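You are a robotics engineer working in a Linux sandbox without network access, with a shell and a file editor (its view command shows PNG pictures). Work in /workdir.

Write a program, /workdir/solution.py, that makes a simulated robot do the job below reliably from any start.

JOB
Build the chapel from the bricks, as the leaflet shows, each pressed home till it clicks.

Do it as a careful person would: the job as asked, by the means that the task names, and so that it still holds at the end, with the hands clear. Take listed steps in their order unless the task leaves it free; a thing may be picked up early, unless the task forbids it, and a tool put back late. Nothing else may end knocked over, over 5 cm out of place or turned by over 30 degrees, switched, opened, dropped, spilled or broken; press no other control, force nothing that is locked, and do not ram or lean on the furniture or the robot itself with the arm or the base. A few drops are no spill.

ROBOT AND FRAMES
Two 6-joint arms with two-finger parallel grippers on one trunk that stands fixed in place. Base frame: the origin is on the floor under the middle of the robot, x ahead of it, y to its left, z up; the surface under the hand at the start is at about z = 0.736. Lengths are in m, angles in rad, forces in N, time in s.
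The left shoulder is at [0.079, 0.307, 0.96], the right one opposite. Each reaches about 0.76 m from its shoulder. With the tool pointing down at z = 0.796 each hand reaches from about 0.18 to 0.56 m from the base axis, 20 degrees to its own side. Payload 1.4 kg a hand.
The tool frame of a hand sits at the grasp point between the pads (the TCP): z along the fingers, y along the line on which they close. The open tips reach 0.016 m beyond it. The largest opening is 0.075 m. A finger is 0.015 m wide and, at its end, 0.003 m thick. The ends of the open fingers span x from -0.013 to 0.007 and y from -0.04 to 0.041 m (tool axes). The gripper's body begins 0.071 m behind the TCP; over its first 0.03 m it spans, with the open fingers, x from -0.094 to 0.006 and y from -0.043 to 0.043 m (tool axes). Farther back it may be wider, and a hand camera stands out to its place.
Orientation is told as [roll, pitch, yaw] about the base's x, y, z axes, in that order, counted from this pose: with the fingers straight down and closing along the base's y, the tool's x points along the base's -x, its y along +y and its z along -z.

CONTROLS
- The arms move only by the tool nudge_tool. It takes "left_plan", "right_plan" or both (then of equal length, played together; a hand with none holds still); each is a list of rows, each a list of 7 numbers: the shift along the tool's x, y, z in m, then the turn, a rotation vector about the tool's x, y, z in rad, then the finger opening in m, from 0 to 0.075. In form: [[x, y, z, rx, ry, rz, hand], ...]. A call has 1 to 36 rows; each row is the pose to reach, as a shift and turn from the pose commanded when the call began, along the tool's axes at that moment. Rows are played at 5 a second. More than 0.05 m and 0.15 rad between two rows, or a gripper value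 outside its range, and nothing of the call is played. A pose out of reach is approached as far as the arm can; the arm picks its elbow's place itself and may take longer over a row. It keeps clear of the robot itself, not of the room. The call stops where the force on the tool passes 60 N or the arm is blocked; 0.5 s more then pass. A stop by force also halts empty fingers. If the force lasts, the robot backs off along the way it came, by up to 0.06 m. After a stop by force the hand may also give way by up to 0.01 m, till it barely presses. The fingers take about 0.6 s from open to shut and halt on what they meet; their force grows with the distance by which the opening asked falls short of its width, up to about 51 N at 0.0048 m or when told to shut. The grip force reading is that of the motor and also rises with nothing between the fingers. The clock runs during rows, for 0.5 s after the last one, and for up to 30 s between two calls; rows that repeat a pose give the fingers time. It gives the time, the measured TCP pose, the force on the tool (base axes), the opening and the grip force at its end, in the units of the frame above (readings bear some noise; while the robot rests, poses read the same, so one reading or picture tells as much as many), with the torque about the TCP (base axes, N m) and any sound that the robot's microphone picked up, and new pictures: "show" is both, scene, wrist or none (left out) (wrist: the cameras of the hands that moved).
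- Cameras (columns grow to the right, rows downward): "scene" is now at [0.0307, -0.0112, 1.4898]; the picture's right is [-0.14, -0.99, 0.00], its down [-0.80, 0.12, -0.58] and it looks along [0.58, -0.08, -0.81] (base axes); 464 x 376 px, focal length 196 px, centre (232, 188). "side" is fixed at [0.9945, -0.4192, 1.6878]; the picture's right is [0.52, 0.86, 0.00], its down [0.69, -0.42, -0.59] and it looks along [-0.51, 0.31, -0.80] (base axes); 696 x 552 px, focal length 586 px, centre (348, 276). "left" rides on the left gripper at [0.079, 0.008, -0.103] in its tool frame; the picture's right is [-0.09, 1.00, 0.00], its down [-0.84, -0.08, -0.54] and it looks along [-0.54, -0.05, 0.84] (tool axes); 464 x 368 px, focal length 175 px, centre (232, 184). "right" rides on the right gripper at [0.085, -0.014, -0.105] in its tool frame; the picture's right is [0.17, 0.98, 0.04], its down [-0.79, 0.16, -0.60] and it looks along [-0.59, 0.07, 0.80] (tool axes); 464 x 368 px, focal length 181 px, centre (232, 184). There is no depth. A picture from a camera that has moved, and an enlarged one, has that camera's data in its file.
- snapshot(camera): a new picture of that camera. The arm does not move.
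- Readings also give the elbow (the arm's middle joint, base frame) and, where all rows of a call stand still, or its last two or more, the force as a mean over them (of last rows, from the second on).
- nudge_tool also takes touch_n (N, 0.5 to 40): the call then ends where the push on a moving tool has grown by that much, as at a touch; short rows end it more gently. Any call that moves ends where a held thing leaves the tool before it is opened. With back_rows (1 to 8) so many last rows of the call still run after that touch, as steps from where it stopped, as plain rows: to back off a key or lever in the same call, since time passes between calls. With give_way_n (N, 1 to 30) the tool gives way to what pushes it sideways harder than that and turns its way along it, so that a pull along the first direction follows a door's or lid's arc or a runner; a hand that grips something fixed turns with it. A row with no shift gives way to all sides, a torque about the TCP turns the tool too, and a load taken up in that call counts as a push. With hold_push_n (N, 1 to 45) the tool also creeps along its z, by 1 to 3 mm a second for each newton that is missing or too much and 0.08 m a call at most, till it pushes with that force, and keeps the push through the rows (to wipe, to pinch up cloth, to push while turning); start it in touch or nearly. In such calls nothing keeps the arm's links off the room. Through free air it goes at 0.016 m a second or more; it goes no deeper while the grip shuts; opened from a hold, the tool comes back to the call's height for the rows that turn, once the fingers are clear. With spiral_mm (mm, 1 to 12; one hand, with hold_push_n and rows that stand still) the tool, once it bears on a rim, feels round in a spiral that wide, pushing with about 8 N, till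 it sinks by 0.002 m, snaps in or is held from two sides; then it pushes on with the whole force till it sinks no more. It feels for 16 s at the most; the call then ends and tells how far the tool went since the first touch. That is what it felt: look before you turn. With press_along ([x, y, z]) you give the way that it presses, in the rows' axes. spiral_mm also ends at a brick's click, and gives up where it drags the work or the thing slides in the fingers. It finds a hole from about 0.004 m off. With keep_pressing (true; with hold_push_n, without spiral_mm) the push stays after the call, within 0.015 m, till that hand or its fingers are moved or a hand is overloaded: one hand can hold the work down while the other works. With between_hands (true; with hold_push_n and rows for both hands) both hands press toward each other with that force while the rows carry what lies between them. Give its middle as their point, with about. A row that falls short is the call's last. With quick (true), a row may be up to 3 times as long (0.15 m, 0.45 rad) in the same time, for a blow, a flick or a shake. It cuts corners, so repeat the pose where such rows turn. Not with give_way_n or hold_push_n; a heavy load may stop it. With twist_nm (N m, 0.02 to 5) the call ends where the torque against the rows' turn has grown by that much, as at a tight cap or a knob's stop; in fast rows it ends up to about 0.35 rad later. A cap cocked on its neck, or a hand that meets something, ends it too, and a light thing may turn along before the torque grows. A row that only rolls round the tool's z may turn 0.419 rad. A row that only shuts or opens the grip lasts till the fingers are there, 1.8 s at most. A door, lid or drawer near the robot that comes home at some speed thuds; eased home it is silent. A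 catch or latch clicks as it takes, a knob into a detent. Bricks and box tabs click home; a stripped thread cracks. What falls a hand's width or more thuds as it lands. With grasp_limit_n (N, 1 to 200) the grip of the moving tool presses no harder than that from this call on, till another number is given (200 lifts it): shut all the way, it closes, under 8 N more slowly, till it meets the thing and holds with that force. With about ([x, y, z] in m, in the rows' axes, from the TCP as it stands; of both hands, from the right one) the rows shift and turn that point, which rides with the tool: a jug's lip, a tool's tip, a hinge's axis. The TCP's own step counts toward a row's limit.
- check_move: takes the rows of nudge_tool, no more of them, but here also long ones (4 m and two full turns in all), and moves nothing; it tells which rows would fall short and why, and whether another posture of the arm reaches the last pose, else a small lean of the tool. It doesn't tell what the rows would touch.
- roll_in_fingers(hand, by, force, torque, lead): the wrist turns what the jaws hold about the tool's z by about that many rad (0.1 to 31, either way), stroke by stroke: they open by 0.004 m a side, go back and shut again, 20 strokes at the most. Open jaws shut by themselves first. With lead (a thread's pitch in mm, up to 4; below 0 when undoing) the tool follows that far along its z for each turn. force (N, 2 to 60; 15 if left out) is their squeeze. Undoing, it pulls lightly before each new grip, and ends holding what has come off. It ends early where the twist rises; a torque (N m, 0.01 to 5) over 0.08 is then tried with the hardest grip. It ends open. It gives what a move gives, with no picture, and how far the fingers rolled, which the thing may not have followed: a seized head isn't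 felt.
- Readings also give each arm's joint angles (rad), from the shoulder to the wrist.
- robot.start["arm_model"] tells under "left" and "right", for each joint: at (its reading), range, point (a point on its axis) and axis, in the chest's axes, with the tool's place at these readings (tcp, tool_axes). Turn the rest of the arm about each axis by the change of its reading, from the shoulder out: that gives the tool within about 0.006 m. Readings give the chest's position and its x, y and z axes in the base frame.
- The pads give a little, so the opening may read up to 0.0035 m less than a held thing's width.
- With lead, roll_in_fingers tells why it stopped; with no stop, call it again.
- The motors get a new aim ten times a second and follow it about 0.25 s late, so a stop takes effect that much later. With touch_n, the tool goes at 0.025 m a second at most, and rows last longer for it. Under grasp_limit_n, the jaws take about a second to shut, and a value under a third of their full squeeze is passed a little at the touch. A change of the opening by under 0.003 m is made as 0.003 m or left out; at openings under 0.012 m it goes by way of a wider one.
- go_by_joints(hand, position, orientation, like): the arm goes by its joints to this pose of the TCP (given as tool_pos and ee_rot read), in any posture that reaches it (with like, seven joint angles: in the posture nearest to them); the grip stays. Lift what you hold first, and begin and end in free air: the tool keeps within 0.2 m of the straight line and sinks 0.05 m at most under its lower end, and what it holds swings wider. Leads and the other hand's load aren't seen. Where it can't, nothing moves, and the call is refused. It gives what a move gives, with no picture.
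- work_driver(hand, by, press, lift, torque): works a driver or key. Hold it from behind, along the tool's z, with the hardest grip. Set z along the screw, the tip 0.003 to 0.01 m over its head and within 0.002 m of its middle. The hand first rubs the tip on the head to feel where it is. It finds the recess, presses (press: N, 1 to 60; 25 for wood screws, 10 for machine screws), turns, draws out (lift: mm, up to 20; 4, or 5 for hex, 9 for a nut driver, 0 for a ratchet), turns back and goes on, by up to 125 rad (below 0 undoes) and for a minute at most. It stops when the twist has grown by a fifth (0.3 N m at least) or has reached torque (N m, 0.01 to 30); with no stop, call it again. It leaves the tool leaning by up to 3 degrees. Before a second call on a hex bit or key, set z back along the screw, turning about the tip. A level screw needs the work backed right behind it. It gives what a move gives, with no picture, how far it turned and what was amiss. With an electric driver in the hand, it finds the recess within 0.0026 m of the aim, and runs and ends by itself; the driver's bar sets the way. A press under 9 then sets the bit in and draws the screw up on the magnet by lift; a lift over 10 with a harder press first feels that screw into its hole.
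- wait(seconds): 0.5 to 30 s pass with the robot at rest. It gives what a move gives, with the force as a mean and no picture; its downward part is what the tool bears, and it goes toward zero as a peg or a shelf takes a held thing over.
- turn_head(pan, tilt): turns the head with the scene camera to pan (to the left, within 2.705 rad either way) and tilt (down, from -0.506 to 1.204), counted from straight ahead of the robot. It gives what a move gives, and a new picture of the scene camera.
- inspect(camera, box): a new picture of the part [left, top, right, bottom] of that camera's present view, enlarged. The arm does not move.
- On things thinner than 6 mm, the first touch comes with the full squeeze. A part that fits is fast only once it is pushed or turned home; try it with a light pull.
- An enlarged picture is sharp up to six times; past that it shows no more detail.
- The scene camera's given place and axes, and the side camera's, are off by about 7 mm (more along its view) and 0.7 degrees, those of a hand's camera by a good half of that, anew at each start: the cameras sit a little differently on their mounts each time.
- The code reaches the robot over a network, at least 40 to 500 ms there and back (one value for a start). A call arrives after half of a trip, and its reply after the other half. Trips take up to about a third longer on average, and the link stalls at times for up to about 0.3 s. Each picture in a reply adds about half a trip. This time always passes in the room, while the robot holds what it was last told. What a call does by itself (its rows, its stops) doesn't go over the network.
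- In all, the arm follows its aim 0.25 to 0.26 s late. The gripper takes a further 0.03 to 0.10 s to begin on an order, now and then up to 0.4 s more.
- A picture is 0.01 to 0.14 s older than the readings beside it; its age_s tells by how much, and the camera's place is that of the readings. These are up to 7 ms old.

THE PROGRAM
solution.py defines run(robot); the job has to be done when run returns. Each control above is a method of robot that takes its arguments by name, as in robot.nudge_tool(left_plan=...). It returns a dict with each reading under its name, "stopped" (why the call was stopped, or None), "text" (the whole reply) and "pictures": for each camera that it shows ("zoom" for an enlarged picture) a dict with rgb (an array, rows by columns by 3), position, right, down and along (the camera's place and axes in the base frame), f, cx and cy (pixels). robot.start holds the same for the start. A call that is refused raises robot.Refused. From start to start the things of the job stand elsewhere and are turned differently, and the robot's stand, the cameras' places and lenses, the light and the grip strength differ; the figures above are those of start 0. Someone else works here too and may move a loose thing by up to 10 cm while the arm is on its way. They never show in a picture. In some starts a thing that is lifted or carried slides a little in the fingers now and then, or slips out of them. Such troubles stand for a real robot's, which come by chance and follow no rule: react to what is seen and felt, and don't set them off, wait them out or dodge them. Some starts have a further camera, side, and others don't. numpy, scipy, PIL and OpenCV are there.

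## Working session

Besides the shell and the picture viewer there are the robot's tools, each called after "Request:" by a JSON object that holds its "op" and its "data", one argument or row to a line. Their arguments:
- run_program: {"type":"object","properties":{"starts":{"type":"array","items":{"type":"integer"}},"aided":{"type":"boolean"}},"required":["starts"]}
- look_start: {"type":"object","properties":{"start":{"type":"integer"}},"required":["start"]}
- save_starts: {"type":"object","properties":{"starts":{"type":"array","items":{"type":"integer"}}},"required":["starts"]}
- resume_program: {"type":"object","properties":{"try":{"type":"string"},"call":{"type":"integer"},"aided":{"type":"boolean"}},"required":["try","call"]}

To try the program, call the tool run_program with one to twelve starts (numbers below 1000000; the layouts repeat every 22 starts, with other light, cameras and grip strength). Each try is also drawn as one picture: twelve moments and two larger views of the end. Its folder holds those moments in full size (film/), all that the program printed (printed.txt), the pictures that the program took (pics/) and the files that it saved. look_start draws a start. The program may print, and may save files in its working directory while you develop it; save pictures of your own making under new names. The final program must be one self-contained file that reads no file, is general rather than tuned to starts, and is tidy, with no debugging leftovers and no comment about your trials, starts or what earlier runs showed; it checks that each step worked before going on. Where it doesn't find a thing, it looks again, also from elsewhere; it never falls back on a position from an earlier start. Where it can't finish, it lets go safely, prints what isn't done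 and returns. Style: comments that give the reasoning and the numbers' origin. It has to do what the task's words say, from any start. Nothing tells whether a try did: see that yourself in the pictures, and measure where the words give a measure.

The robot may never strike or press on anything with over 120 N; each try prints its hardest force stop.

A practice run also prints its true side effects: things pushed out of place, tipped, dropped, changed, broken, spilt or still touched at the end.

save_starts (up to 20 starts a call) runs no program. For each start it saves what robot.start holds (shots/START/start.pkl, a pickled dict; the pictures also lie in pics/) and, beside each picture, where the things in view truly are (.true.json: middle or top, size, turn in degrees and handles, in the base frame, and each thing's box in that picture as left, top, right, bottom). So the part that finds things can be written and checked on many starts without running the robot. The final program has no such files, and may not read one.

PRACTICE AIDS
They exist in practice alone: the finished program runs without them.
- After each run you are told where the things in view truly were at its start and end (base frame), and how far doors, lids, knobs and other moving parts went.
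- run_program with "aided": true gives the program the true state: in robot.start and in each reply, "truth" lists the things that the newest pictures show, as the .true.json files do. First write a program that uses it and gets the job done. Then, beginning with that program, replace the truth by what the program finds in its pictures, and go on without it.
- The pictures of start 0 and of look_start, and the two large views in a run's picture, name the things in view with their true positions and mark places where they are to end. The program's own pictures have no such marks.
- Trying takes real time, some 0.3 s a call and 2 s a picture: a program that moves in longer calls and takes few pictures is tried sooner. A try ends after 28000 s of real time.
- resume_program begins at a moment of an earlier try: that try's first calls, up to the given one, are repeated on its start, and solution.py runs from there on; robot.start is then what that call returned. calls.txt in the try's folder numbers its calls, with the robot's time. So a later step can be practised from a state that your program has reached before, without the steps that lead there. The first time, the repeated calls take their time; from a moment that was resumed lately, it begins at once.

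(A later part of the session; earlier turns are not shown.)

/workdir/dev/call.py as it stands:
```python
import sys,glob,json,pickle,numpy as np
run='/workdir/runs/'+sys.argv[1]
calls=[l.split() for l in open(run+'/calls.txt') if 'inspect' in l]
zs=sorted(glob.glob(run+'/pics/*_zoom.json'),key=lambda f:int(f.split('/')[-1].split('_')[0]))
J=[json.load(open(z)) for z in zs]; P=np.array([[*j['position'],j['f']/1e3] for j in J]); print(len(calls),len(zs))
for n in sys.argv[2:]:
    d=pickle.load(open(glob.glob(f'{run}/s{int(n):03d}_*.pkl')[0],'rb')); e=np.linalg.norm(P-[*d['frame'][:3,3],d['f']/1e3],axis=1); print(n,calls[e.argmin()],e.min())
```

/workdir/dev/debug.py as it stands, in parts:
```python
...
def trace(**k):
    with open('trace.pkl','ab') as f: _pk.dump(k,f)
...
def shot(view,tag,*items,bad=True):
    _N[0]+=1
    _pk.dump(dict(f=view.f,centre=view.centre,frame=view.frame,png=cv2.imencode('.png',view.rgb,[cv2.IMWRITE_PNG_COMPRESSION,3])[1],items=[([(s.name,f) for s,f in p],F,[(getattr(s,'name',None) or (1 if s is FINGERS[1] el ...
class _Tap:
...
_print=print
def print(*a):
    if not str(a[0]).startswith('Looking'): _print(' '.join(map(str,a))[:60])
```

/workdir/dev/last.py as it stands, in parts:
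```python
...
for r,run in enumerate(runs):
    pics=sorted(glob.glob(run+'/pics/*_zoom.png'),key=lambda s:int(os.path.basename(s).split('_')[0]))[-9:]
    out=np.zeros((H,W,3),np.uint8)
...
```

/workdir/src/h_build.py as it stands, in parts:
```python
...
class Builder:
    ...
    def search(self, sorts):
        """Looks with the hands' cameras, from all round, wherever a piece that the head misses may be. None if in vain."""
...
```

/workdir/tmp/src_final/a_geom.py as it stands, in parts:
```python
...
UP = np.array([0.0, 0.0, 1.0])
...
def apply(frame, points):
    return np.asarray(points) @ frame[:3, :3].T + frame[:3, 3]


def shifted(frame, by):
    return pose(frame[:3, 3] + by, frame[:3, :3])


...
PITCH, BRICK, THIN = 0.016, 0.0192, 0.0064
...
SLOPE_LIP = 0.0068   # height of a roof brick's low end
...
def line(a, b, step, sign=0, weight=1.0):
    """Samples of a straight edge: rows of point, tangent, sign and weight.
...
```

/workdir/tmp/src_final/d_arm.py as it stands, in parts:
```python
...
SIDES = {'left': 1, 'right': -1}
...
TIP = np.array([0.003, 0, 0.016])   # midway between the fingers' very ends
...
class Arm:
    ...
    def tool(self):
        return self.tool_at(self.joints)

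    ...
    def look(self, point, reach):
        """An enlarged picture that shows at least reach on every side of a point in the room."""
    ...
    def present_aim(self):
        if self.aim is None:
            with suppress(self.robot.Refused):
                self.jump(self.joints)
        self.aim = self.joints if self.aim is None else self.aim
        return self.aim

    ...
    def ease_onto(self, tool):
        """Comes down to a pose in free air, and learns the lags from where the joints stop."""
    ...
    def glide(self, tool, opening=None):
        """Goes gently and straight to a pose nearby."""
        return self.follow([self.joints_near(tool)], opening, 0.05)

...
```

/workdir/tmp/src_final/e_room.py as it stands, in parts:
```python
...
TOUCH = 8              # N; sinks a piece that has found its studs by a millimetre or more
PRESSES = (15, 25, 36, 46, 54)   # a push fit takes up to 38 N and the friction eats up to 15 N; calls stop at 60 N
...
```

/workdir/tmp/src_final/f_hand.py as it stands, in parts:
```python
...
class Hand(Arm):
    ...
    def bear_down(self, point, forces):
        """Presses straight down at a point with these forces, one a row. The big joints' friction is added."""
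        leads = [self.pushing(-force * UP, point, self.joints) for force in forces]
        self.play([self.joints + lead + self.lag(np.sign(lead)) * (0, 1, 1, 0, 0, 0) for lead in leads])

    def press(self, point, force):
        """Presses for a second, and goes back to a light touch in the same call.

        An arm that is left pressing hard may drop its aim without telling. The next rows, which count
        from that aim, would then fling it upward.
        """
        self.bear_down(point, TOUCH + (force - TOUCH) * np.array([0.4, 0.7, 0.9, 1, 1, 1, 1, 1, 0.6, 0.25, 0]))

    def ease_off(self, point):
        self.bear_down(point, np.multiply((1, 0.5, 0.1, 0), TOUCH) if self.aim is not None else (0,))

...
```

View /workdir/tmp/a.png

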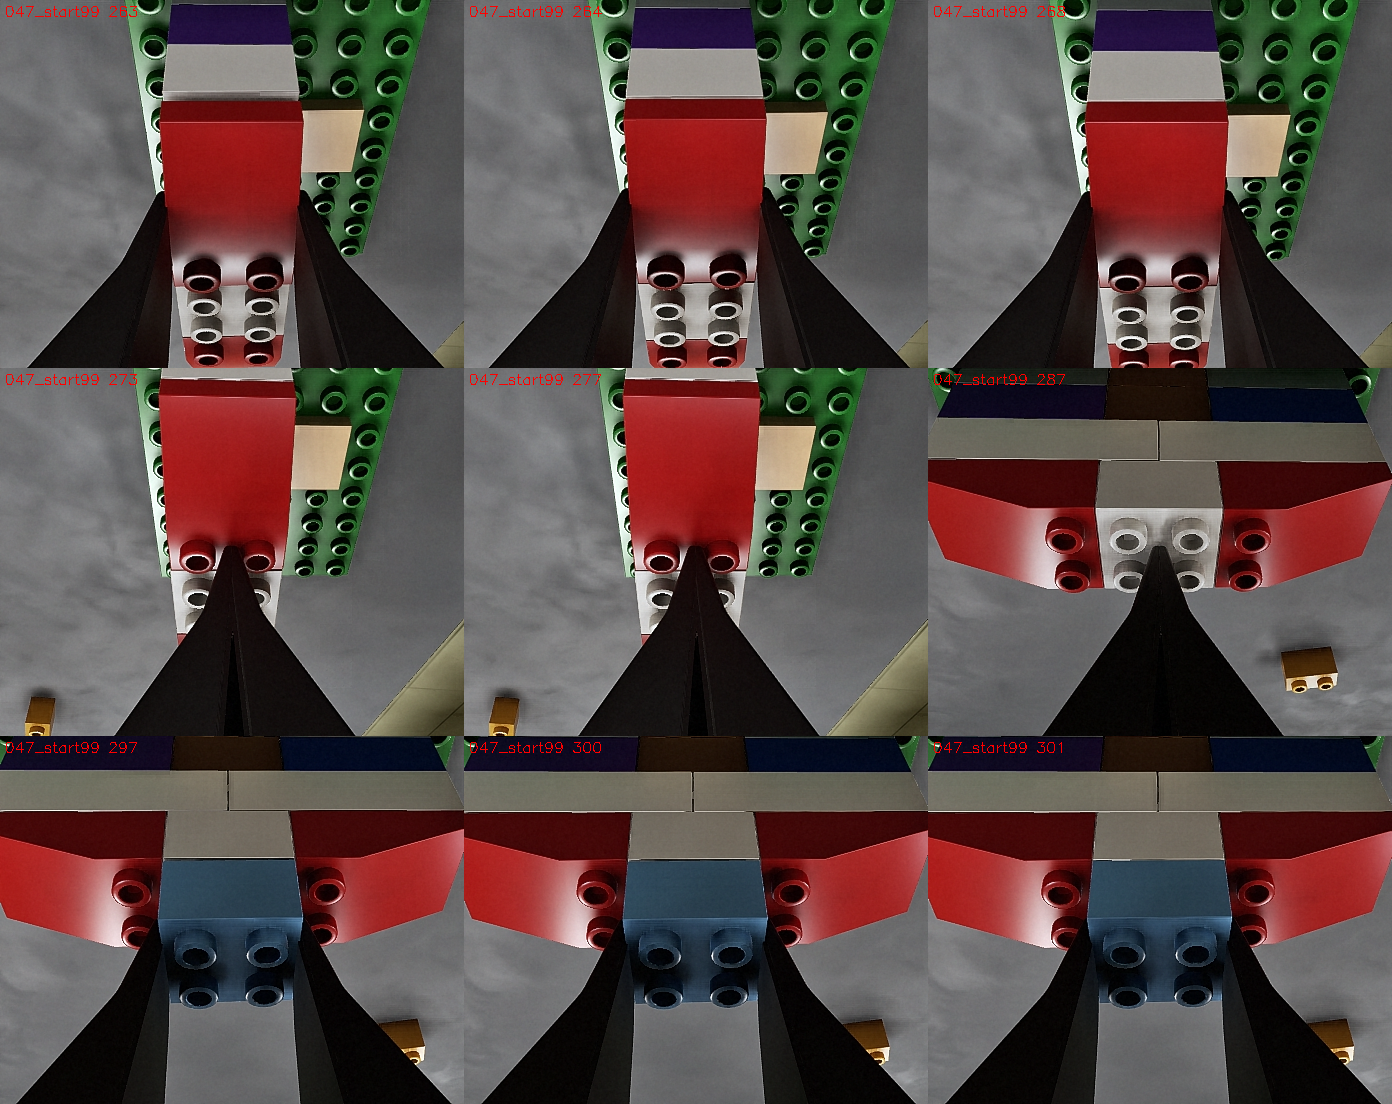

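```bash
cd /workdir && cat > dev/late.py <<'E'
import glob,re,sys
import numpy as np
tot=0
for pat in sys.argv[1:]:
  for f in sorted(glob.glob(f'/workdir/runs/{pat}*/trace.txt')):
    seq=[];pend='';line=[]
    for l in open(f):
        if 'heard' in l and 'TEXT' not in l: pend+='*'*l.count('click')+'P'*l.count('pop')
        if re.search(r'\]\s+peck',l): seq=[('k',9,pend,None)] if pend else [];pend=''
        m=re.search(r'press (\d+) \[([^\]]*)\] \[([^\]]*)\] (\S+)',l)
        if m:
            o=np.array(m[2].split(),float); p=np.array(m[3].split(),float); seq.append((m[1],o[2],pend,o)); pend=''
        m=re.search(r'top (\d+)',l)
        if m and pend: seq.append(('T'+m[1],9,pend,None)); pend=''
        if re.search('relaxed|lift test',l) and pend: seq.append(('r' if 'relax' in l else 'L',9,pend,None)); pend=''
        m=re.search(r'BUILT (\d+)',l)
        if m:
            tot+=1
            P=[s for s in seq if s[3] is not None]
            if not P: seq=[]; continue
            low=min(s[1] for s in P); first=next(s for s in P if s[1]<low+.8)
            line.append(first[0]+('' if '*' in first[2] else '!'))
            if '*' not in first[2] and not (seq[0][0]=='k' and '*' in seq[0][2]):
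                print('   ',f.split('/')[-2],'s'+m[1],' '.join(f"{s[0]}:{s[1]-low:.2f}{s[2]}" if s[3] is not None else s[0]+s[2] for s in seq),'tilt',P[-1][3][3:].round(1))
            seq=[]
    print(f.split('/')[-2],' '.join(line))
print(tot)
E
python3 dev/late.py 036 042 043 047; python3 dev/call.py 047_start99 263 264 268 270 273 277 280 287 291 301
```

```text
    036_start66 s5 15:0.11 24:0.10 34:0.11 44:0.07 52:0.00* tilt [0.3 0.1 0. ]
    036_start66 s7 15:0.51 24:0.45 34:0.39 44:0.32 52:0.00* tilt [-0.1  0.7 -0. ]
    036_start66 s10 15:0.04 24:0.00* tilt [ 0.4 -0.2 -0.2]
    036_start66 s12 15:0.00 24:0.02* tilt [ 0.9 -0.   0. ]
    036_start66 s13 15:0.06 24:0.10 34:0.13 44:0.02 52:0.00 LP T8* T20* tilt [-0.1 -0.  -0.2]
    036_start66 s14 15:0.34 24:0.31 34:0.00* tilt [-0.2  0.6 -0.2]
    036_start66 s18 kP 15:0.54 24:0.43 34:0.38 44:0.00 52:0.40 T32* tilt [-0.3  0.8 -0.4]
036_start66 15 15 15 15 15! 15 15! 24 24 15! 15 15! 15! 15! 15! 15! 15! 15!
    036_start67 s2 15:0.02 24:0.07 34:0.00* tilt [0.  0.3 0.1]
    036_start67 s6 15:0.01 24:0.05 34:0.00* tilt [ 0.4 -0.2  0.1]
    036_start67 s7 15:2.56 24:0.13 34:0.06 44:0.04 52:0.00 r* tilt [ 0.5 -0.4  0.2]
    036_start67 s11 15:0.14 24:0.12 34:0.21 44:0.15 52:0.00 T43* tilt [-0.   0.1 -0.1]
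036_start67 15! 15! 15 15 15 15! 24! 24 24 15 15! 24 15 15! 15! 15! 15! 15!
    036_start69 s2 15:0.01 24:0.03 34:0.00* tilt [ 0.1 -0.1 -0.2]
    036_start69 s3 15:0.16 24:0.00* tilt [ 0.6 -0.6 -0.2]
    036_start69 s6 15:0.45 24:0.39 34:0.39 44:0.00* tilt [ 0.1 -0.4 -0.2]
    036_start69 s13 kP 15:0.01 24:0.00 T8* tilt [2.4 1.4 0.1]
    036_start69 s17 15:0.16 24:0.44 34:0.29 44:0.00* tilt [ 0.4 -0.2 -0.2]
036_start69 15 15! 15! 15 52 15! 24 24 24 15! 15 15 15! 15 15! 15! 15! 15!
    036_start70 s4 15:0.33 24:0.26 34:0.30 44:0.34 52:0.00* tilt [-0.5 -0.   0.2]
    036_start70 s6 15:0.35 24:0.22 34:0.30 44:0.27 52:0.00* tilt [-0.7  0.1 -0. ]
    036_start70 s7 15:0.02 24:0.00* tilt [-0.6 -0.3  0.3]
    036_start70 s10 15:0.10 24:0.00 34:0.08* tilt [-0.3  0.1  0.1]
    036_start70 s15 15:0.05 24:0.00* tilt [ 0.4 -0.  -0.1]
    036_start70 s17 15:0.18 24:0.21 34:0.12 44:0.00 52:0.09 L*P T8* tilt [-0.3  0.2 -0.2]
036_start70 15! 15 15 15! 15! 15! 15! 24 24 15! 24 24 15! 15 15! 15! 15! 15!
    036_start72 s6 15:0.09 24:0.08 34:0.04 44:0.00 52:0.01 T8* tilt [ 0.3 -0.7 -0.2]
    036_start72 s7 15:0.29 24:0.15 34:0.27 44:0.24 52:0.00* tilt [0.4 0.4 0.1]
    036_start72 s9 15:3.04 24:0.11 34:0.15 44:0.00* tilt [ 0.8 -0.   0.1]
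    036_start72 s10 15:0.12 24:0.02 34:0.08 44:0.18 52:0.00* tilt [-0.5  0.2 -0.3]
036_start72 15! 15! 15 15 15 15! 15! 24 24! 15! 15 15 15! 15! 15! 15! 15! 15!
    036_start73 s5 15:0.10 24:0.44 34:0.18 44:0.16 52:0.00 T20* tilt [-0.4  1.  -0.5]
    036_start73 s13 15:0.59 24:0.58 34:0.41 44:0.39 52:0.00* tilt [-0.3  0.1 -0.4]
    036_start73 s17 15:0.81 24:0.77 34:0.69 44:0.00* tilt [ 0.6 -0.3 -0.1]
036_start73 15 15 24 24 15! 15 24 24 24 15 24 24 15! 15 24 15! 24! 15
    042_start68 s3 15:0.23 25:0.18 36:0.11 46:0.00* tilt [-0.7 -0.1 -0.1]
    042_start68 s5 15:0.10 25:0.16 36:0.00 46:0.07* tilt [-0.1  0.1 -0.2]
    042_start68 s6 15:0.08 25:0.00* tilt [-0.4  0.1 -0.4]
    042_start68 s9 15:0.49 25:0.37 36:0.36 46:0.12 54:0.00* tilt [0.6 0.3 0.3]
042_start68 15! 15! 15! 15 15! 15! 15 15 15! 15! 15! 15! 15! 15! 15! 15! 15! 15!
    042_start71 s4 15:2.85 25:0.11 36:0.15 46:0.09 54:0.00* tilt [ 1.  -0.7  0.1]
    042_start71 s6 15:0.68 25:0.73 36:0.62 46:0.51 54:0.00* tilt [ 0.7 -0.9 -0.1]
    042_start71 s12 15:2.66 25:0.00 36:0.00* tilt [ 0.3  0.2 -0.1]
    042_start71 s15 15:0.56 25:0.60 36:0.00* tilt [-0.3  0.3 -0.1]
    042_start71 s16 15:0.39 25:0.34 36:0.00 46:0.14* tilt [ 0.  -0.3 -0.1]
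042_start71 15 25 25 25! 15 15! 25 36 36 15 25 25! 15 15 15! 15! 15! 15
    042_start74 s1 15:0.39 25:0.45 36:0.35 46:0.00* tilt [-0.1 -0.1  0. ]
    042_start74 s7 15:2.69 25:0.25 36:0.00* tilt [-0.2 -0.   0.3]
    042_start74 s12 15:2.54 25:0.20 36:0.03 46:0.14 54:0.00 T15* tilt [1. 0. 0.]
    042_start74 s13 15:0.00 25:0.03* tilt [ 0.4 -0.  -0.5]
042_start74 15! 15! 25 25 15 15 25! 36 36 15 25 25! 15! 15 15! 15! 15 15!
    042_start75 s1 15:0.20 25:0.09 36:0.00* tilt [-0.  -0.4  0.1]
    042_start75 s5 15:2.54 25:0.12 36:0.07 46:0.00* tilt [0.2 0.2 0.3]
    042_start75 s7 15:1.02 25:0.29 36:0.29 46:0.19 54:0.00* tilt [-0.4 -0.6 -0. ]
    042_start75 s10 15:0.06 25:0.00* tilt [-0.2  0.2 -0.4]
    042_start75 s16 15:0.20 25:0.07 36:0.00* tilt [-0.1 -0.1 -0.3]
042_start75 15! 15 25 25 25! 15 25! 25 25 15! 25 25 15 15 15! 15! 15! 15!
    042_start76 s6 15:0.31 25:0.29 36:0.21 46:0.00* tilt [0.1 0.1 0.4]
    042_start76 s13 15:0.01 25:0.00* tilt [ 0.2  0.2 -0.1]
042_start76 15! 15 15 25 15! 15! 15 15 25 15! 15 15 15! 15! 15! 15! 15! 15!
042_start77 15! 15! 15 15! 15! 15! 15 15! 15 15! 15! 15! 15! 15! 15! 15! 15! 15!
    043_start78 s6 15:0.03 25:0.00* tilt [-0.3 -0.6 -0.2]
    043_start78 s10 15:0.16 25:0.20 36:0.09 46:0.12 54:0.00* tilt [-0.2  0.5 -0.1]
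    043_start78 s11 15:2.79 25:0.12 36:0.14 46:0.07 54:0.00* tilt [-0.9 -0.6  0.1]
    043_start78 s12 15:2.75 25:0.17 36:0.11 46:0.14 54:0.00 T15* tilt [0.9 0.1 0.1]
043_start78 15 15 25 25 15! 15! 25 25 36 15! 25! 25! 15 15 15 15! 15! 15
    043_start79 s2 15:0.10 25:0.03 36:0.00* tilt [ 0.3  0.2 -0.2]
    043_start79 s3 15:0.16 25:0.16 36:0.08 46:0.00* tilt [ 0.1  0.2 -0.3]
    043_start79 s6 15:0.11 25:0.07 36:0.00* tilt [0.  0.4 0.2]
    043_start79 s11 15:0.10 25:0.09 36:0.00* tilt [-0.3 -0.2 -0.6]
043_start79 15! 15! 15! 15! 15! 15! 15! 15 15 15! 15! 15! 15 15! 15! 25 15! 15!
    043_start80 s2 15:0.21 25:0.01 36:0.03 46:0.00 54:0.07 T25* tilt [-0.2 -0.2 -0.3]
    043_start80 s5 15:0.10 25:0.01 36:0.00 46:0.01 54:0.01 T15* tilt [ 0.7  0.3 -0.2]
    043_start80 s6 15:0.27 25:0.18 36:0.18 46:0.10 54:0.00 T15* tilt [-0.9  0.8 -0.1]
    043_start80 s14 15:0.13 25:0.06 36:0.00* tilt [-0.2  0.4 -0.4]
    043_start80 s17 15:3.99 25:0.03 36:0.00 46:0.15 54:0.09 T15* tilt [ 0.5 -0.7 -0. ]
    043_start80 s18 15:0.00 25:0.02* tilt [-0.3  0.3 -0.4]
043_start80 15 15! 25 25 15! 15! 15 25 25 15! 15! 25 15! 15! 15! 15! 25! 15!
    043_start81 s4 15:0.06 25:0.00* tilt [ 0.4  0.4 -0.1]
    043_start81 s7 15:0.01 25:0.00* tilt [ 0.5  0.2 -0.1]
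    043_start81 s12 15:0.44 25:0.39 36:0.36 46:0.25 54:0.00* tilt [ 0.1  0.2 -0.2]
    043_start81 s13 15:0.07 25:0.20 36:0.07 46:0.20 54:0.00* tilt [0.5 0.4 0. ]
    043_start81 s16 15:0.10 25:0.00 r* tilt [ 0.5 -0.1 -0.2]
043_start81 15! 15! 15! 15! 15! 15! 15! 15 25 15! 15 15! 15! 15! 15! 15! 15! 15!
    043_start82 s2 15:0.34 25:0.32 36:0.00* tilt [-0.6 -0.6  0. ]
    043_start82 s3 15:0.00 25:0.09 36:0.06* tilt [-0.1  0.5 -0.1]
    043_start82 s7 15:0.32 25:0.22 36:0.00* tilt [ 0.1 -0.2  0. ]
    043_start82 s8 15:0.70 25:0.76 36:0.57 46:0.00* tilt [-0.  -0.5 -0.1]
    043_start82 s11 15:0.13 25:0.38 36:0.00 46:0.04 54:0.02* tilt [ 0.2  0.3 -0.1]
    043_start82 s13 15:0.10 25:0.06 36:0.00 46:0.01* tilt [-0.7 -0.2 -0.2]
043_start82 15! 15! 15! 15 15! 15! 15! 15! 15 15! 15! 15! 15! 15! 15! 15! 15! 15!
    043_start83 s2 15:0.15 25:0.27 36:0.00* tilt [ 0.2  0.  -0.3]
    043_start83 s6 15:0.43 25:0.00* tilt [ 0.1  0.4 -0.6]
    043_start83 s15 15:4.32 25:0.00 36:0.02 46:0.15 54:0.16 tilt [ 0.6 -0.9 -0.3]
    043_start83 s16 15:0.00 25:0.20 36:0.14* tilt [ 0.3 -0.4 -0.3]
043_start83 15! 15! 15 15 15 15! 15 25 25 15 15 25 15! 15! 25! 15! 15! 15!
    047_start98 s4 15:2.59 25:0.08 36:0.07 46:0.00* tilt [-0.1 -0.6 -0.2]
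    047_start98 s6 15:2.48 25:0.10 36:0.12 46:0.03 54:0.00* tilt [ 0.4 -0.4 -0.2]
    047_start98 s12 15:2.98 25:0.14 36:0.08 46:0.08 54:0.00* tilt [ 0.3  0.7 -0.2]
    047_start98 s13 15:0.17 25:0.20 36:0.07 46:0.00 54:0.05* tilt [ 0.2  0.1 -0. ]
    047_start98 s17 15:0.09 25:0.10 36:0.00 46:0.17* tilt [ 0.3 -0.1  0.1]
047_start98 15 15 25 25! 15 25! 25 25 36 15 25 25! 15! 15 15! 15! 15! 15
    047_start99 s8 15:2.87 25:0.20 36:0.16 46:0.11 54:0.00* tilt [ 0.6 -0.1  0. ]
    047_start99 s10 15:0.18 25:0.18 36:0.08 46:0.00* tilt [ 0.7  0.1 -0.2]
    047_start99 s12 15:2.65 25:0.21 36:0.12 46:0.12 54:0.00 tilt [ 0.1  0.1 -0.6]
    047_start99 s13 15:0.45 25:0.51 36:0.33 46:0.15 54:0.00* tilt [-0.2  0.4 -0.1]
047_start99 15 15 25 25 15 25 25 25! 36 15! 25 25! 15! 15 15! 15! 15 15
360
442 442
263 ['709', '1234.4', 's', 'inspect'] 0.0
264 ['711', '1237.8', 's', 'inspect'] 0.0
268 ['719', '1250.8', 's', 'inspect'] 0.0
270 ['724', '1257.7', 's', 'inspect'] 0.0
273 ['733', '1272.3', 's', 'inspect'] 0.0
277 ['739', '1282.6', 's', 'inspect'] 0.0
280 ['752', '1307.7', 's', 'inspect'] 0.0
287 ['771', '1339.9', 's', 'inspect'] 0.0
291 ['779', '1354.3', 's', 'inspect'] 0.0
301 ['804', '1397.6', 's', 'inspect'] 0.0
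```

```bash
cd /workdir && sed -n 736,746p runs/047_start99/calls.txt; sed -n 330,400p src/d_arm.py; grep -n "def settle_on" -A26 src/f_hand.py; grep -n "def rise" -A14 src/f_hand.py; grep -n "crown" src/*.py | cut -c1-200; cat > dev/exp10.py <<'E'

def run(robot):
    robot=_Tap(robot)
    robot.start=dict(robot.start); robot.start['pictures']={n:robot.snapshot(camera=n)['pictures'][n] for n in SIDES}
    b=Builder(robot); h=[x for x in b.hands if x.name=='right'][0]; h.opening=0.0; room=b.room; room.clicks_due=1
    T0=h.tool.copy(); h.present_aim()
    ex,ey=np.array([-.05,.998,0]),np.array([-.998,-.05,0])
    for x,y in ((-8,0),(-18,0),(-8,9),(-8,-9)):
        h.glide(shifted(h.tool,UP*.02))
        z=BRICK-(8-x)/32*(BRICK-SLOPE_LIP)
        T=shifted(T0,ex*(x-15.2)/1e3+ey*(y-2.4)/1e3+UP*(z-.0174+.002))
        h.glide(shifted(T,UP*.02)); h.ease_onto(T)
        point=apply(T,TIP); h.bear_down(point,np.multiply((0.1,.6,1,1),TOUCH))
        for force in PRESSES[:4]:
            h.press(point,force); d=(h.tool-T0)[:3,3]*1e3
            _print(x,y,force,'due',room.clicks_due,'at',round(d@ex+15.2,1),round(d@ey+2.4,1),round(d[2]+17.4,1),h.reply.get('heard'))
            if not room.clicks_due: break
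        shot(h.look(apply(h.tool,TIP),.05),'top')
        h.ease_off(point)
        if not room.clicks_due: break
    h.glide(shifted(h.tool,UP*.05))
E
python3 dev/make.py dev/exp10.py
```

```text
736 1278.7 s nudge_tool
737 1279.0 s inspect
738 1282.4 s nudge_tool
739 1282.6 s inspect
740 1286.4 s nudge_tool
741 1286.6 s inspect
742 1288.3 s nudge_tool
743 1290.2 s nudge_tool
744 1291.6 s nudge_tool
745 1297.0 s nudge_tool
746 1297.2 s inspect
    def wait(self, seconds=0.5):
        return self.note(self.robot.wait(seconds=seconds))
172:    def settle_on(self, piece, hand, lengthwise, sideways):
173-        """Comes to the pose hand, given in the piece's frame, to within these bounds.
174-
175-        It tries 7 mm higher up, which is clear of any studs, and only then goes on down.
176-        """
177-        trim = UP * 0.007
178-        for attempt in range(10):
179-            self.ease_onto(shifted(piece.frame @ hand, trim))
180-            self.check()
181-            self.sight(piece, 0.006)
182-            miss = apply(self.tool, TIP) - apply(piece.frame @ hand, TIP)
183-            trim = trim - (miss - UP * 0.007) * max(0.6 / (attempt + 1), 0.3)
184-            across = miss @ self.tool[:3, 1]
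185-            along = norm((miss - across * self.tool[:3, 1])[:2])
186-            log('  miss', along * 1000, across * 1000, miss[2] * 1000)  #D
187-            if along < lengthwise and abs(across) < sideways and miss[2] > 0:
188-                self.sink(miss[2])
189-                return self.check()
190-        raise Mishap(f'the {self.name} hand does not settle on the {piece.name}')
191-
192-    @contextmanager
193-    def trying(self, piece, grasp):
194-        """Notes an approach that goes wrong, so that the next plan is another one."""
195-        try:
196-            yield
197-        except Mishap:
198-            self.failed.append(piece.frame @ grasp.hand)
58:    def rise(self, by=LOOK_HEIGHT):
59-        self.glide(shifted(self.tool, UP * by))
60-
61-    def get_bearings(self):
62-        """Learns the arm's errors from two looks at the base plate, with the hand well above the table."""
63-        plate, parts = self.room.plate.frame, chapel_parts(self.room.built)
64-        outward = self.outward(plate[:3, 3])
65-        for swing in (0, -0.5 * self.side):
66-            heading = np.arctan2(outward[1], outward[0]) + swing
67-            tools = (hand_pose(plate[:3, 3] + UP * 0.13 - outward * back, heading, lean)
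68-                     for back in (0.06, 0.03, 0, 0.1, 0.14, 0.18, 0.22, 0.26, 0.3, 0.34) for lean in (UPRIGHT, 0))
69-            tool = next((tool for tool in tools
70-                         if self.radius(tool[:3, 3]) < 0.46 and fits(self, tool, WIDEST, self.room.boxes(), 0.02)), None)
71-            if tool is None:
72-                continue
src/a_geom.py:163:        self.crown = self.studs.mean(axis=0) if studded else UP * height   # where to press on it
src/a_geom.py:208:        self.middle, self.radius, self.crown = UP * self.top / 2, norm(self.half), UP * self.top
src/a_geom.py:228:        back = np.pi - np.arctan2(kind.top - SLOPE_LIP, kind.crown[0] - STUD_RADIUS + kind.half[0])
src/e_room.py:299:        point = (-PITCH / 2, 0, (BRICK + SLOPE_LIP) / 2) if piece.shape.sloped and not newest else piece.shape.crown
src/e_room.py:410:        top = apply(piece.frame, shape.crown)
2722 lines
```

Request:
{"op": "resume_program", "data": {
  "try": "047_start99",
  "call": 740
}}

```text
start 99: the program ran to its end; ended at 1306 s after 12 calls; force stops 0; side effects: none; picture: runs/048_start99/film.png
truly, at the start (base frame, m): green base plate middle [0.624, -0.023, 0.755], turned 116.0 degrees; beige two-by-two building tile middle [0.415, -0.253, 0.753], turned 74.0 degrees; brown two-by-two brick middle [0.439, -0.376, 0.761], turned -164.0 degrees; grey two-by-three brick middle [0.562, -0.529, 0.761], turned -79.0 degrees; grey two-by-three brick middle [0.308, 0.152, 0.761], turned 107.0 degrees; blue two-by-three brick middle [0.598, -0.263, 0.761], turned 83.0 degrees; brown two-by-two brick middle [0.775, 0.197, 0.761], turned 44.0 degrees; purple two-by-three brick middle [0.791, 0.293, 0.761], turned -162.0 degrees;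 white two-by-four brick middle [0.448, -0.134, 0.761], turned -137.0 degrees; white two-by-four brick middle [0.402, -0.003, 0.761], turned -158.0 degrees; red two-by-three sloped brick middle [0.688, -0.44, 0.761], turned -95.0 degrees; white two-by-two brick middle [0.582, -0.358, 0.761], turned 173.0 degrees; red two-by-three sloped brick middle [0.382, 0.172, 0.761], turned -170.0 degrees; light blue two-by-two brick middle [0.475, -0.23, 0.761], turned 8.0 degrees; red two-by-two building plate middle [0.68, -0.191, 0.755], turned -24.0 degrees; yellow one-by-two brick middle [0.487, 0.317, 0.761], turned 24.0 degrees
truly, at the end (base frame, m): green base plate middle [0.368, -0.016, 0.755], turned 92.0 degrees; beige two-by-two building tile middle [0.352, -0.017, 0.759], turned -178.0 degrees; brown two-by-two brick middle [0.384, -0.016, 0.768], turned -88.0 degrees; grey two-by-three brick middle [0.386, -0.056, 0.768], turned 92.0 degrees; grey two-by-three brick middle [0.383, 0.024, 0.768], turned 92.0 degrees; blue two-by-three brick middle [0.383, 0.024, 0.787], turned -88.0 degrees; brown two-by-two brick middle [0.384, -0.016, 0.787], turned 2.0 degrees; purple two-by-three brick middle [0.386, -0.056, 0.787], turned 92.0 degrees; white two-by-four brick middle [0.385, -0.048, 0.806], turned -88.0 degrees; white two-by-four brick middle [0.383, 0.016, 0.806], turned 92.0 degrees; red two-by-three sloped brick middle [0.386, -0.056, 0.825], turned -88.0 degrees; white two-by-two brick middle [0.384, -0.016, 0.825], turned -178.0 degrees; red two-by-three sloped brick middle [0.383, 0.024, 0.825], turned 92.0 degrees; light blue two-by-two brick middle [0.475, -0.23, 0.761], turned 8.0 degrees; red two-by-two building plate middle [0.559, -0.222, 0.755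], turned 9.0 degrees; yellow one-by-two brick middle [0.487, 0.317, 0.761], turned 24.0 degrees
-8 0 15 due 1 at -10.3 1.7 11.0 None
-8 0 25 due 0 at -10.7 1.6 10.8 click
```

```bash
cd /workdir && awk '/BUILT 14/{f=1} /BUILT 16/{f=0} f' runs/043_start83/trace.txt | grep "peck\|press\|heard\|top\|BUILT\|relax\|lift\|slide\|MISH\|TEXT\|firm" | sed 's/  */ /g;s/\[ /[/g;s/ q .*moved \[[^]]*\]//' | cut -c1-150 | tail -48
python3 - <<'E'
import glob
for run in sorted(glob.glob('/workdir/runs/04[456]_start*')):
    L=[l.split() for l in open(run+'/calls.txt')]
    t=[float(l[1]) for l in L]; out=[]; i=1
    while i<len(L):
        j=i
        while j<len(L) and L[j][3]=='nudge_tool' and 2.6<t[j]-t[j-1]<4.6: j+=1
        if j-i>=5: out.append((L[i][0],t[i],j-i))
        i=max(j,i+1)
    print(run[14:],out)
E
```

```text
[400] BUILT 14 red 2x2 plate t 1730.30 due 1
[405] peck 0 123456 [1.58 -0.56 5.23 0.31 -0.51 -0.4 ] [1.58 -0.56 5.23] 
[406] peck 1 1234 [-1.02 2.06 5.51 -0.08 -0.05 -0.81] [-2.01 2.08 4.6 ] 
[407] peck 2 1234 [1.38 0.42 5.78 0.12 -0.39 -0.47] [0.4 0.44 4.87] 
[408] press 15 [1.49 0.39 5.51 0.16 -0.31 -0.5 ] [0.51 0.41 4.59] 4.13 [0.0, 0.7, 14.3] 1 
[409] press 25 [1.55 0.37 5.53 0.14 -0.32 -0.48] [0.56 0.39 4.62] 4.11 [-2.3, 0.5, 16.1] 1 
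[410] relaxed [1.71 0.34 5.41 0.17 -0.32 -0.51] [0.73 0.36 4.49]
[411] peck 3 1234 [1.37 1.46 5.21 0.08 -0.25 -0.59] [0.54 1.48 4.45] 
[412] peck 4 1234 [1.49 -0.1 5.48 0.14 -0.43 -0.48] [0.67 -0.08 4.71] 
[413] press 15 [1.52 -0.14 5.15 0.17 -0.33 -0.48] [0.7 -0.13 4.38] 3.73 [0.3, 0.6, 14.6] 1 
[414] press 25 [1.7 -0.12 5.26 0.13 -0.26 -0.48] [0.87 -0.1 4.5 ] 3.68 [-0.6, 1.4, 17.3] 1 
[415] relaxed [1.41 -0.17 5.27 0.17 -0.28 -0.48] [0.58 -0.15 4.51]
[416] peck 5 1234 [0.35 1.77 5.13 -0.01 -0.13 -0.75] [-0.31 1.78 4.52] 
[417] peck 6 1234 [0.64 -0.53 5.44 0.19 -0.5 -0.52] [-0.01 -0.52 4.82] 
[418] press 15 [0.67 -0.53 5.33 0.18 -0.44 -0.56] [0.01 -0.51 4.72] 4.69 [-1.3, 1.6, 15.8] 1 
[419] press 25 [0.14 -0.11 1.01 0.69 -0.83 -0.25] [-0.51 -0.09 0.39] 0.88 [-0.2, -1.1, 4.5] 1 
[420] press 36 [0.09 -0.12 1.03 0.65 -0.82 -0.27] [-0.56 -0.1 0.42] 0.94 [-2.0, -0.5, 16.6] 1 
[421] press 46 [0.07 -0.04 1.16 0.61 -0.87 -0.3 ] [-0.58 -0.02 0.55] 1.09 [-1.0, 1.2, 16.2] 1 
[422] press 54 [0.18 -0.08 1.17 0.57 -0.86 -0.29] [-0.47 -0.07 0.55] 1.00 [-2.2, 0.3, 15.8] 1 
[423] relaxed [0.02 -0.08 1.07 0.62 -0.85 -0.3 ] [-0.63 -0.06 0.46]
[424] lift test [0.4 -0.2 1.7 -0.2 -0.1 0.3] 9.55
[425] firm 0 yellow 1x2 brick left
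[427] top 15 [0.3, 1.2, 16.5] 1 [0.13 -2.39 23.52]
[428] top 25 [-2.1, 0.6, 16.6] 1 [0.13 -2.39 23.42]
[429] top 36 [-0.6, 0.7, 17.4] 1 [0.23 -2.49 23.42]
[430] top 46 [-0.1, 0.5, 16.6] 1 [0.24 -2.59 23.42]
[431] top 54 [-1.3, 0.3, 15.9] 1 [0.14 -3. 23.31]
[432] firm 3 red 2x3 sloped brick left
[434] top 15 [-1.0, 0.6, 14.9] 1 [-9.91 1.45 13.46]
[435] top 25 [-0.7, 0.9, 16.8] 1 [-9.91 1.45 13.36]
[436] top 36 [-1.1, 0.4, 16.7] 1 [-10.23 1.92 13.49]
[437] top 46 [-1.4, 0.5, 16.4] 1 [-10.64 2.43 13.39]
[438] top 54 [-1.4, -0.2, 17.5] 1 [-10.64 2.33 13.29]
[439] firm 4 red 2x3 sloped brick right
[443] top 15 [-0.2, 0.7, 15.3] 1 [-8.98 0.13 13.67]
[444] top 25 [-1.2, 1.2, 16.3] 1 [-8.67 0.23 13.58]
[445] top 36 [-0.9, 0.1, 17.0] 1 [-8.38 0.53 13.58]
[446] top 46 [-1.5, -1.0, 16.3] 1 [-8.58 0.24 13.57]
[447] top 54 [0.2, 0.2, 14.8] 1 [-8.68 0.14 13.57]
[448] BUILT 15 yellow 1x2 brick t 1929.30 due 1
[454] peck 0 123456 [0.22 -0.02 1.89 0.33 -0.39 -0.28] [0.22 -0.02 1.89] 
[455] press 15 [-0.08 -0.06 1.61 0.34 -0.41 -0.29] [-0.08 -0.06 1.61] 1.69 [-0.8, 0.6, 13.0] 1 
[456] press 25 [0.14 -0.06 1.81 0.32 -0.41 -0.25] [0.14 -0.06 1.81] 1.68 [-1.2, 2.1, 15.8] 1 
[456] heard 'click'
[457] press 36 [0.16 -0.05 1.75 0.29 -0.37 -0.28] [0.16 -0.05 1.75] 1.60 [-1.0, -0.5, 15.6] 0 
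[458] relaxed [0.16 -0.1 1.79 0.33 -0.39 -0.27] [0.16 -0.1 1.79]
[459] lift test [0.1 -0.1 0.2 0.3 0.3 0.1] 11.79
044_start84 []
044_start85 []
044_start86 []
044_start87 []
044_start88 []
044_start89 []
045_start90 [('530', 816.5, 5), ('544', 844.3, 5)]
045_start91 []
045_start92 []
045_start93 []
045_start94 []
045_start95 []
046_start100 []
046_start101 []
046_start96 []
046_start97 []
046_start98 [('628', 1194.3, 5), ('648', 1243.8, 5), ('664', 1283.6, 5)]
046_start99 [('752', 1328.7, 5), ('766', 1359.5, 5), ('782', 1395.8, 5)]
```

```bash
cd /workdir && cat > dev/pc.py <<'E'
import sys,glob,cv2,numpy as np
run='/workdir/runs/'+sys.argv[1]; a,b=int(sys.argv[2]),int(sys.argv[3]); s=float(sys.argv[4]) if sys.argv[4:] else .5
calls=[l.split() for l in open(run+'/calls.txt') if 'inspect' in l]
zs=sorted(glob.glob(run+'/pics/*_zoom.png'),key=lambda f:int(f.split('/')[-1].split('_')[0]))
ims=[]
for c,z in zip(calls,zs):
    if a<=int(c[0])<=b:
        i=cv2.resize(cv2.imread(z),(int(464*s),int(368*s)),interpolation=cv2.INTER_AREA); cv2.putText(i,c[0]+' '+c[1],(3,12),0,.45,(0,255,255)); ims.append(i)
n=int(1400//ims[0].shape[1]); ims+=[0*ims[0]]*(-len(ims)%n if len(ims)>n else 0)
cv2.imwrite('/workdir/tmp/a.png',np.vstack([np.hstack(ims[i:i+n]) for i in range(0,len(ims),n)]))
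E
python3 dev/pc.py 046_start98 572 662 .43; awk '$1>=590&&$1<=636{printf "%s:%.1f%s ",$1,$2-p,substr($4,1,1)} {p=$2}' runs/046_start98/calls.txt
```

```text
590:3.2n 591:0.4i 592:0.5i 593:4.6n 594:0.4i 595:4.1n 596:0.3i 597:4.2n 598:0.3i 599:4.2n 600:0.4i 601:3.3n 602:0.4i 603:0.5i 604:3.3n 605:0.4i 606:3.3n 607:0.4i 608:3.3n 609:0.4i 610:3.7n 611:0.3i 612:4.0n 613:0.4i 614:1.9n 615:0.4i 616:1.9n 617:1.7n 618:0.3i 619:3.0n 620:0.4i 621:2.1n 622:1.7n 623:0.3i 624:3.7n 625:0.4i 626:2.2n 627:1.6n 628:3.1n 629:3.0n 630:3.1n 631:3.4n 632:3.7n 633:1.6n 634:2.1n 635:3.5n 636:3.1n 
```

View /workdir/tmp/a.png

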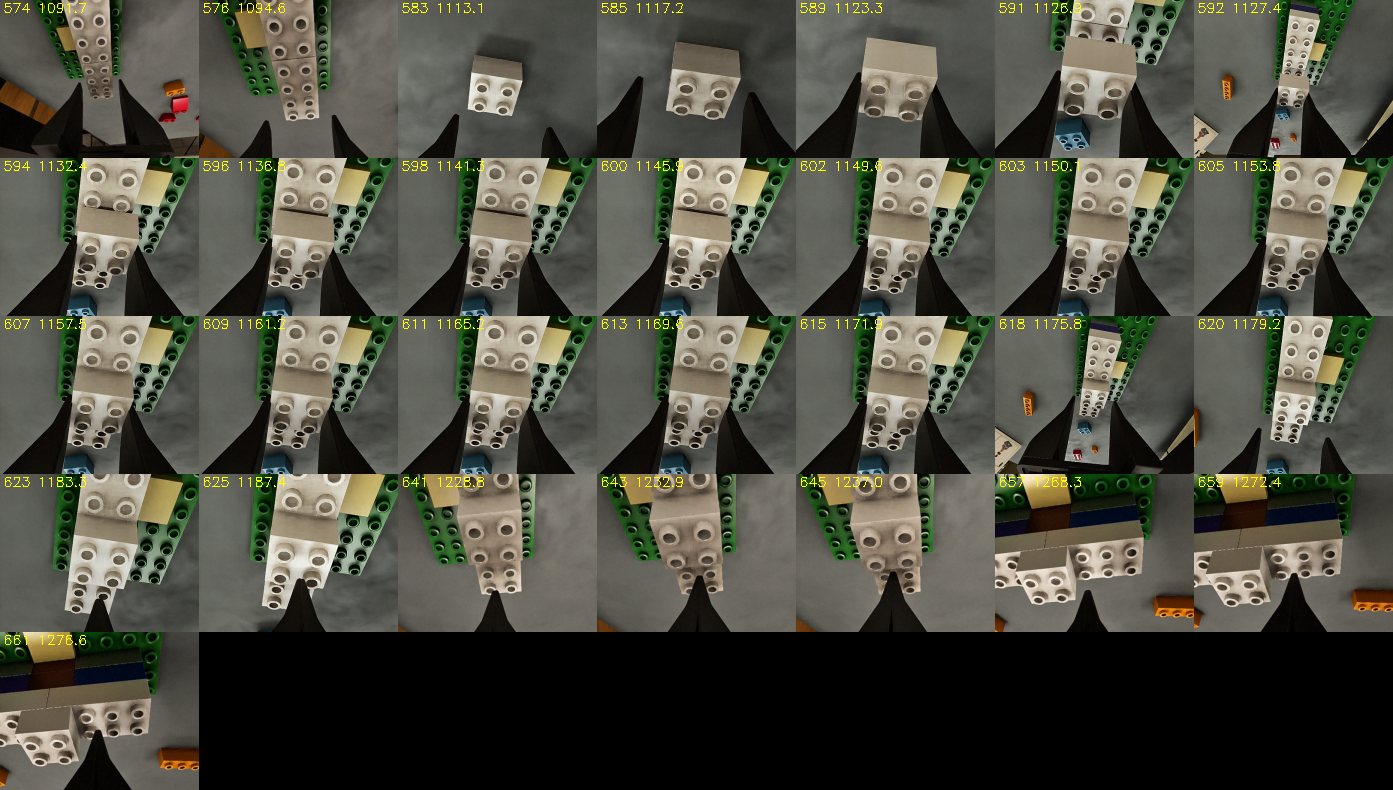

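```bash
cd /workdir && cat > solution.py <<'E'
def run(robot):
    print('heard:', robot.start.get('heard'))
E
```

```text
(no output)
```

Request:
{"op": "resume_program", "data": {
  "try": "046_start98",
  "call": 601
}}

```text
start 98: the program ran to its end; ended at 1149 s after 0 calls; force stops 0; side effects: chapel is still touched; picture: runs/049_start98/film.png
truly, at the start (base frame, m): green base plate middle [0.457, -0.04, 0.746], turned 95.0 degrees; beige two-by-two building tile middle [0.576, -0.09, 0.744], turned -27.0 degrees; brown two-by-two brick middle [0.487, -0.418, 0.753], turned 171.0 degrees; grey two-by-three brick middle [0.559, -0.152, 0.753], turned -11.0 degrees; grey two-by-three brick middle [0.491, 0.201, 0.753], turned -124.0 degrees; blue two-by-three brick middle [0.594, 0.267, 0.753], turned -92.0 degrees; brown two-by-two brick middle [0.36, 0.111, 0.753], turned -10.0 degrees; purple two-by-three brick middle [0.37, -0.174, 0.753], turned -152.0 degrees; white two-by-four brick middle [0.462, 0.283, 0.753], turned -41.0 degrees; white two-by-four brick middle [0.338, 0.012, 0.753], turned 113.0 degrees; red two-by-three sloped brick middle [0.696, -0.13, 0.753], turned 19.0 degrees; white two-by-two brick middle [0.258, 0.186, 0.753], turned -169.0 degrees; red two-by-three sloped brick middle [0.486, -0.342, 0.753], turned 161.0 degrees; light blue two-by-two brick middle [0.4, 0.193, 0.753], turned -169.0 degrees; red two-by-two building plate middle [0.666, -0.223, 0.746], turned 40.0 degrees; yellow one-by-two brick middle [0.307, 0.345, 0.753], turned 13.0 degrees
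truly, at the end (base frame, m): green base plate middle [0.337, -0.002, 0.746], turned 76.0 degrees; beige two-by-two building tile middle [0.321, 0.002, 0.751], turned -14.0 degrees; brown two-by-two brick middle [0.352, -0.006, 0.778], turned -104.0 degrees; grey two-by-three brick middle [0.362, 0.033, 0.759], turned 76.0 degrees; grey two-by-three brick middle [0.342, -0.044, 0.759], turned 76.0 degrees; blue two-by-three brick middle [0.362, 0.033, 0.778], turned -105.0 degrees; brown two-by-two brick middle [0.352, -0.006, 0.759], turned -15.0 degrees; purple two-by-three brick middle [0.342, -0.044, 0.778], turned -104.0 degrees; white two-by-four brick middle [0.345, -0.037, 0.798], turned -104.0 degrees; white two-by-four brick middle [0.361, 0.025, 0.798], turned 75.0 degrees; red two-by-three sloped brick middle [0.476, -0.237, 0.753], turned 89.0 degrees; white two-by-two brick middle [0.353, -0.006, 0.817], turned 166.0 degrees; red two-by-three sloped brick middle [0.452, -0.321, 0.753], turned -103.0 degrees; light blue two-by-two brick middle [0.4, 0.193, 0.753], turned -169.0 degrees; red two-by-two building plate middle [0.558, -0.356, 0.746], turned -6.0 degrees; yellow one-by-two brick middle [0.384, 0.357, 0.753], turned -79.0 degrees
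heard: None
```

Request:
{"op": "resume_program", "data": {
  "try": "046_start98",
  "call": 604
}}

```text
start 98: the program ran to its end; ended at 1154 s after 0 calls; force stops 0; side effects: chapel is still touched; picture: runs/050_start98/film.png
truly, at the start (base frame, m): green base plate middle [0.457, -0.04, 0.746], turned 95.0 degrees; beige two-by-two building tile middle [0.576, -0.09, 0.744], turned -27.0 degrees; brown two-by-two brick middle [0.487, -0.418, 0.753], turned 171.0 degrees; grey two-by-three brick middle [0.559, -0.152, 0.753], turned -11.0 degrees; grey two-by-three brick middle [0.491, 0.201, 0.753], turned -124.0 degrees; blue two-by-three brick middle [0.594, 0.267, 0.753], turned -92.0 degrees; brown two-by-two brick middle [0.36, 0.111, 0.753], turned -10.0 degrees; purple two-by-three brick middle [0.37, -0.174, 0.753], turned -152.0 degrees; white two-by-four brick middle [0.462, 0.283, 0.753], turned -41.0 degrees; white two-by-four brick middle [0.338, 0.012, 0.753], turned 113.0 degrees; red two-by-three sloped brick middle [0.696, -0.13, 0.753], turned 19.0 degrees; white two-by-two brick middle [0.258, 0.186, 0.753], turned -169.0 degrees; red two-by-three sloped brick middle [0.486, -0.342, 0.753], turned 161.0 degrees; light blue two-by-two brick middle [0.4, 0.193, 0.753], turned -169.0 degrees; red two-by-two building plate middle [0.666, -0.223, 0.746], turned 40.0 degrees; yellow one-by-two brick middle [0.307, 0.345, 0.753], turned 13.0 degrees
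truly, at the end (base frame, m): green base plate middle [0.337, -0.002, 0.746], turned 76.0 degrees; beige two-by-two building tile middle [0.321, 0.002, 0.751], turned -14.0 degrees; grey two-by-three brick middle [0.362, 0.033, 0.759], turned 76.0 degrees; grey two-by-three brick middle [0.342, -0.044, 0.759], turned 76.0 degrees; blue two-by-three brick middle [0.362, 0.033, 0.778], turned -105.0 degrees; purple two-by-three brick middle [0.342, -0.044, 0.778], turned -104.0 degrees; white two-by-four brick middle [0.345, -0.037, 0.798], turned -104.0 degrees; white two-by-four brick middle [0.36, 0.025, 0.798], turned 75.0 degrees; red two-by-three sloped brick middle [0.476, -0.237, 0.753], turned 89.0 degrees; white two-by-two brick middle [0.353, -0.006, 0.817], turned 166.0 degrees; light blue two-by-two brick middle [0.4, 0.193, 0.753], turned -169.0 degrees; red two-by-two building plate middle [0.558, -0.356, 0.746], turned -6.0 degrees; yellow one-by-two brick middle [0.384, 0.357, 0.753], turned -79.0 degrees; yellow one-by-two brick middle [0.546, 0.302, 0.753], turned 128.0 degrees; yellow one-by-four brick middle [0.512, 0.081, 0.753], turned 65.0 degrees; yellow one-by-two brick middle [0.456, -0.162, 0.753], turned -174.0 degrees
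heard: None
```

```bash
cd /workdir; python3 dev/pc.py 046_start98 600 615 1; python3 - <<'E'
# how often was a heard click overruled by the picture?
import glob,re
for f in sorted(glob.glob('/workdir/runs/04[237]*/trace.txt')):
    L=[l for l in open(f) if re.search(r'\]\s+(peck|press|heard|BUILT|top|relaxed)',l)]
    for a,b in zip(L,L[1:]):
        if 'click' in a and 'pop' not in a and ' press ' in b and re.search(r'\] [1-9] ?(SLID)?\s*$',b): print(f[14:25],re.sub(' +',' ',b)[:150].strip())
E
```

```text
042_start76 [226] press 15 [-0.09 -0.17 -0.38 0.09 0.25 0.33] [ 0.53 -0.2 0.17] -0.31 q 0.85 0.91 moved [-0. -0.1 -0.1] [0.1, 0.6, 12.5] 1
```

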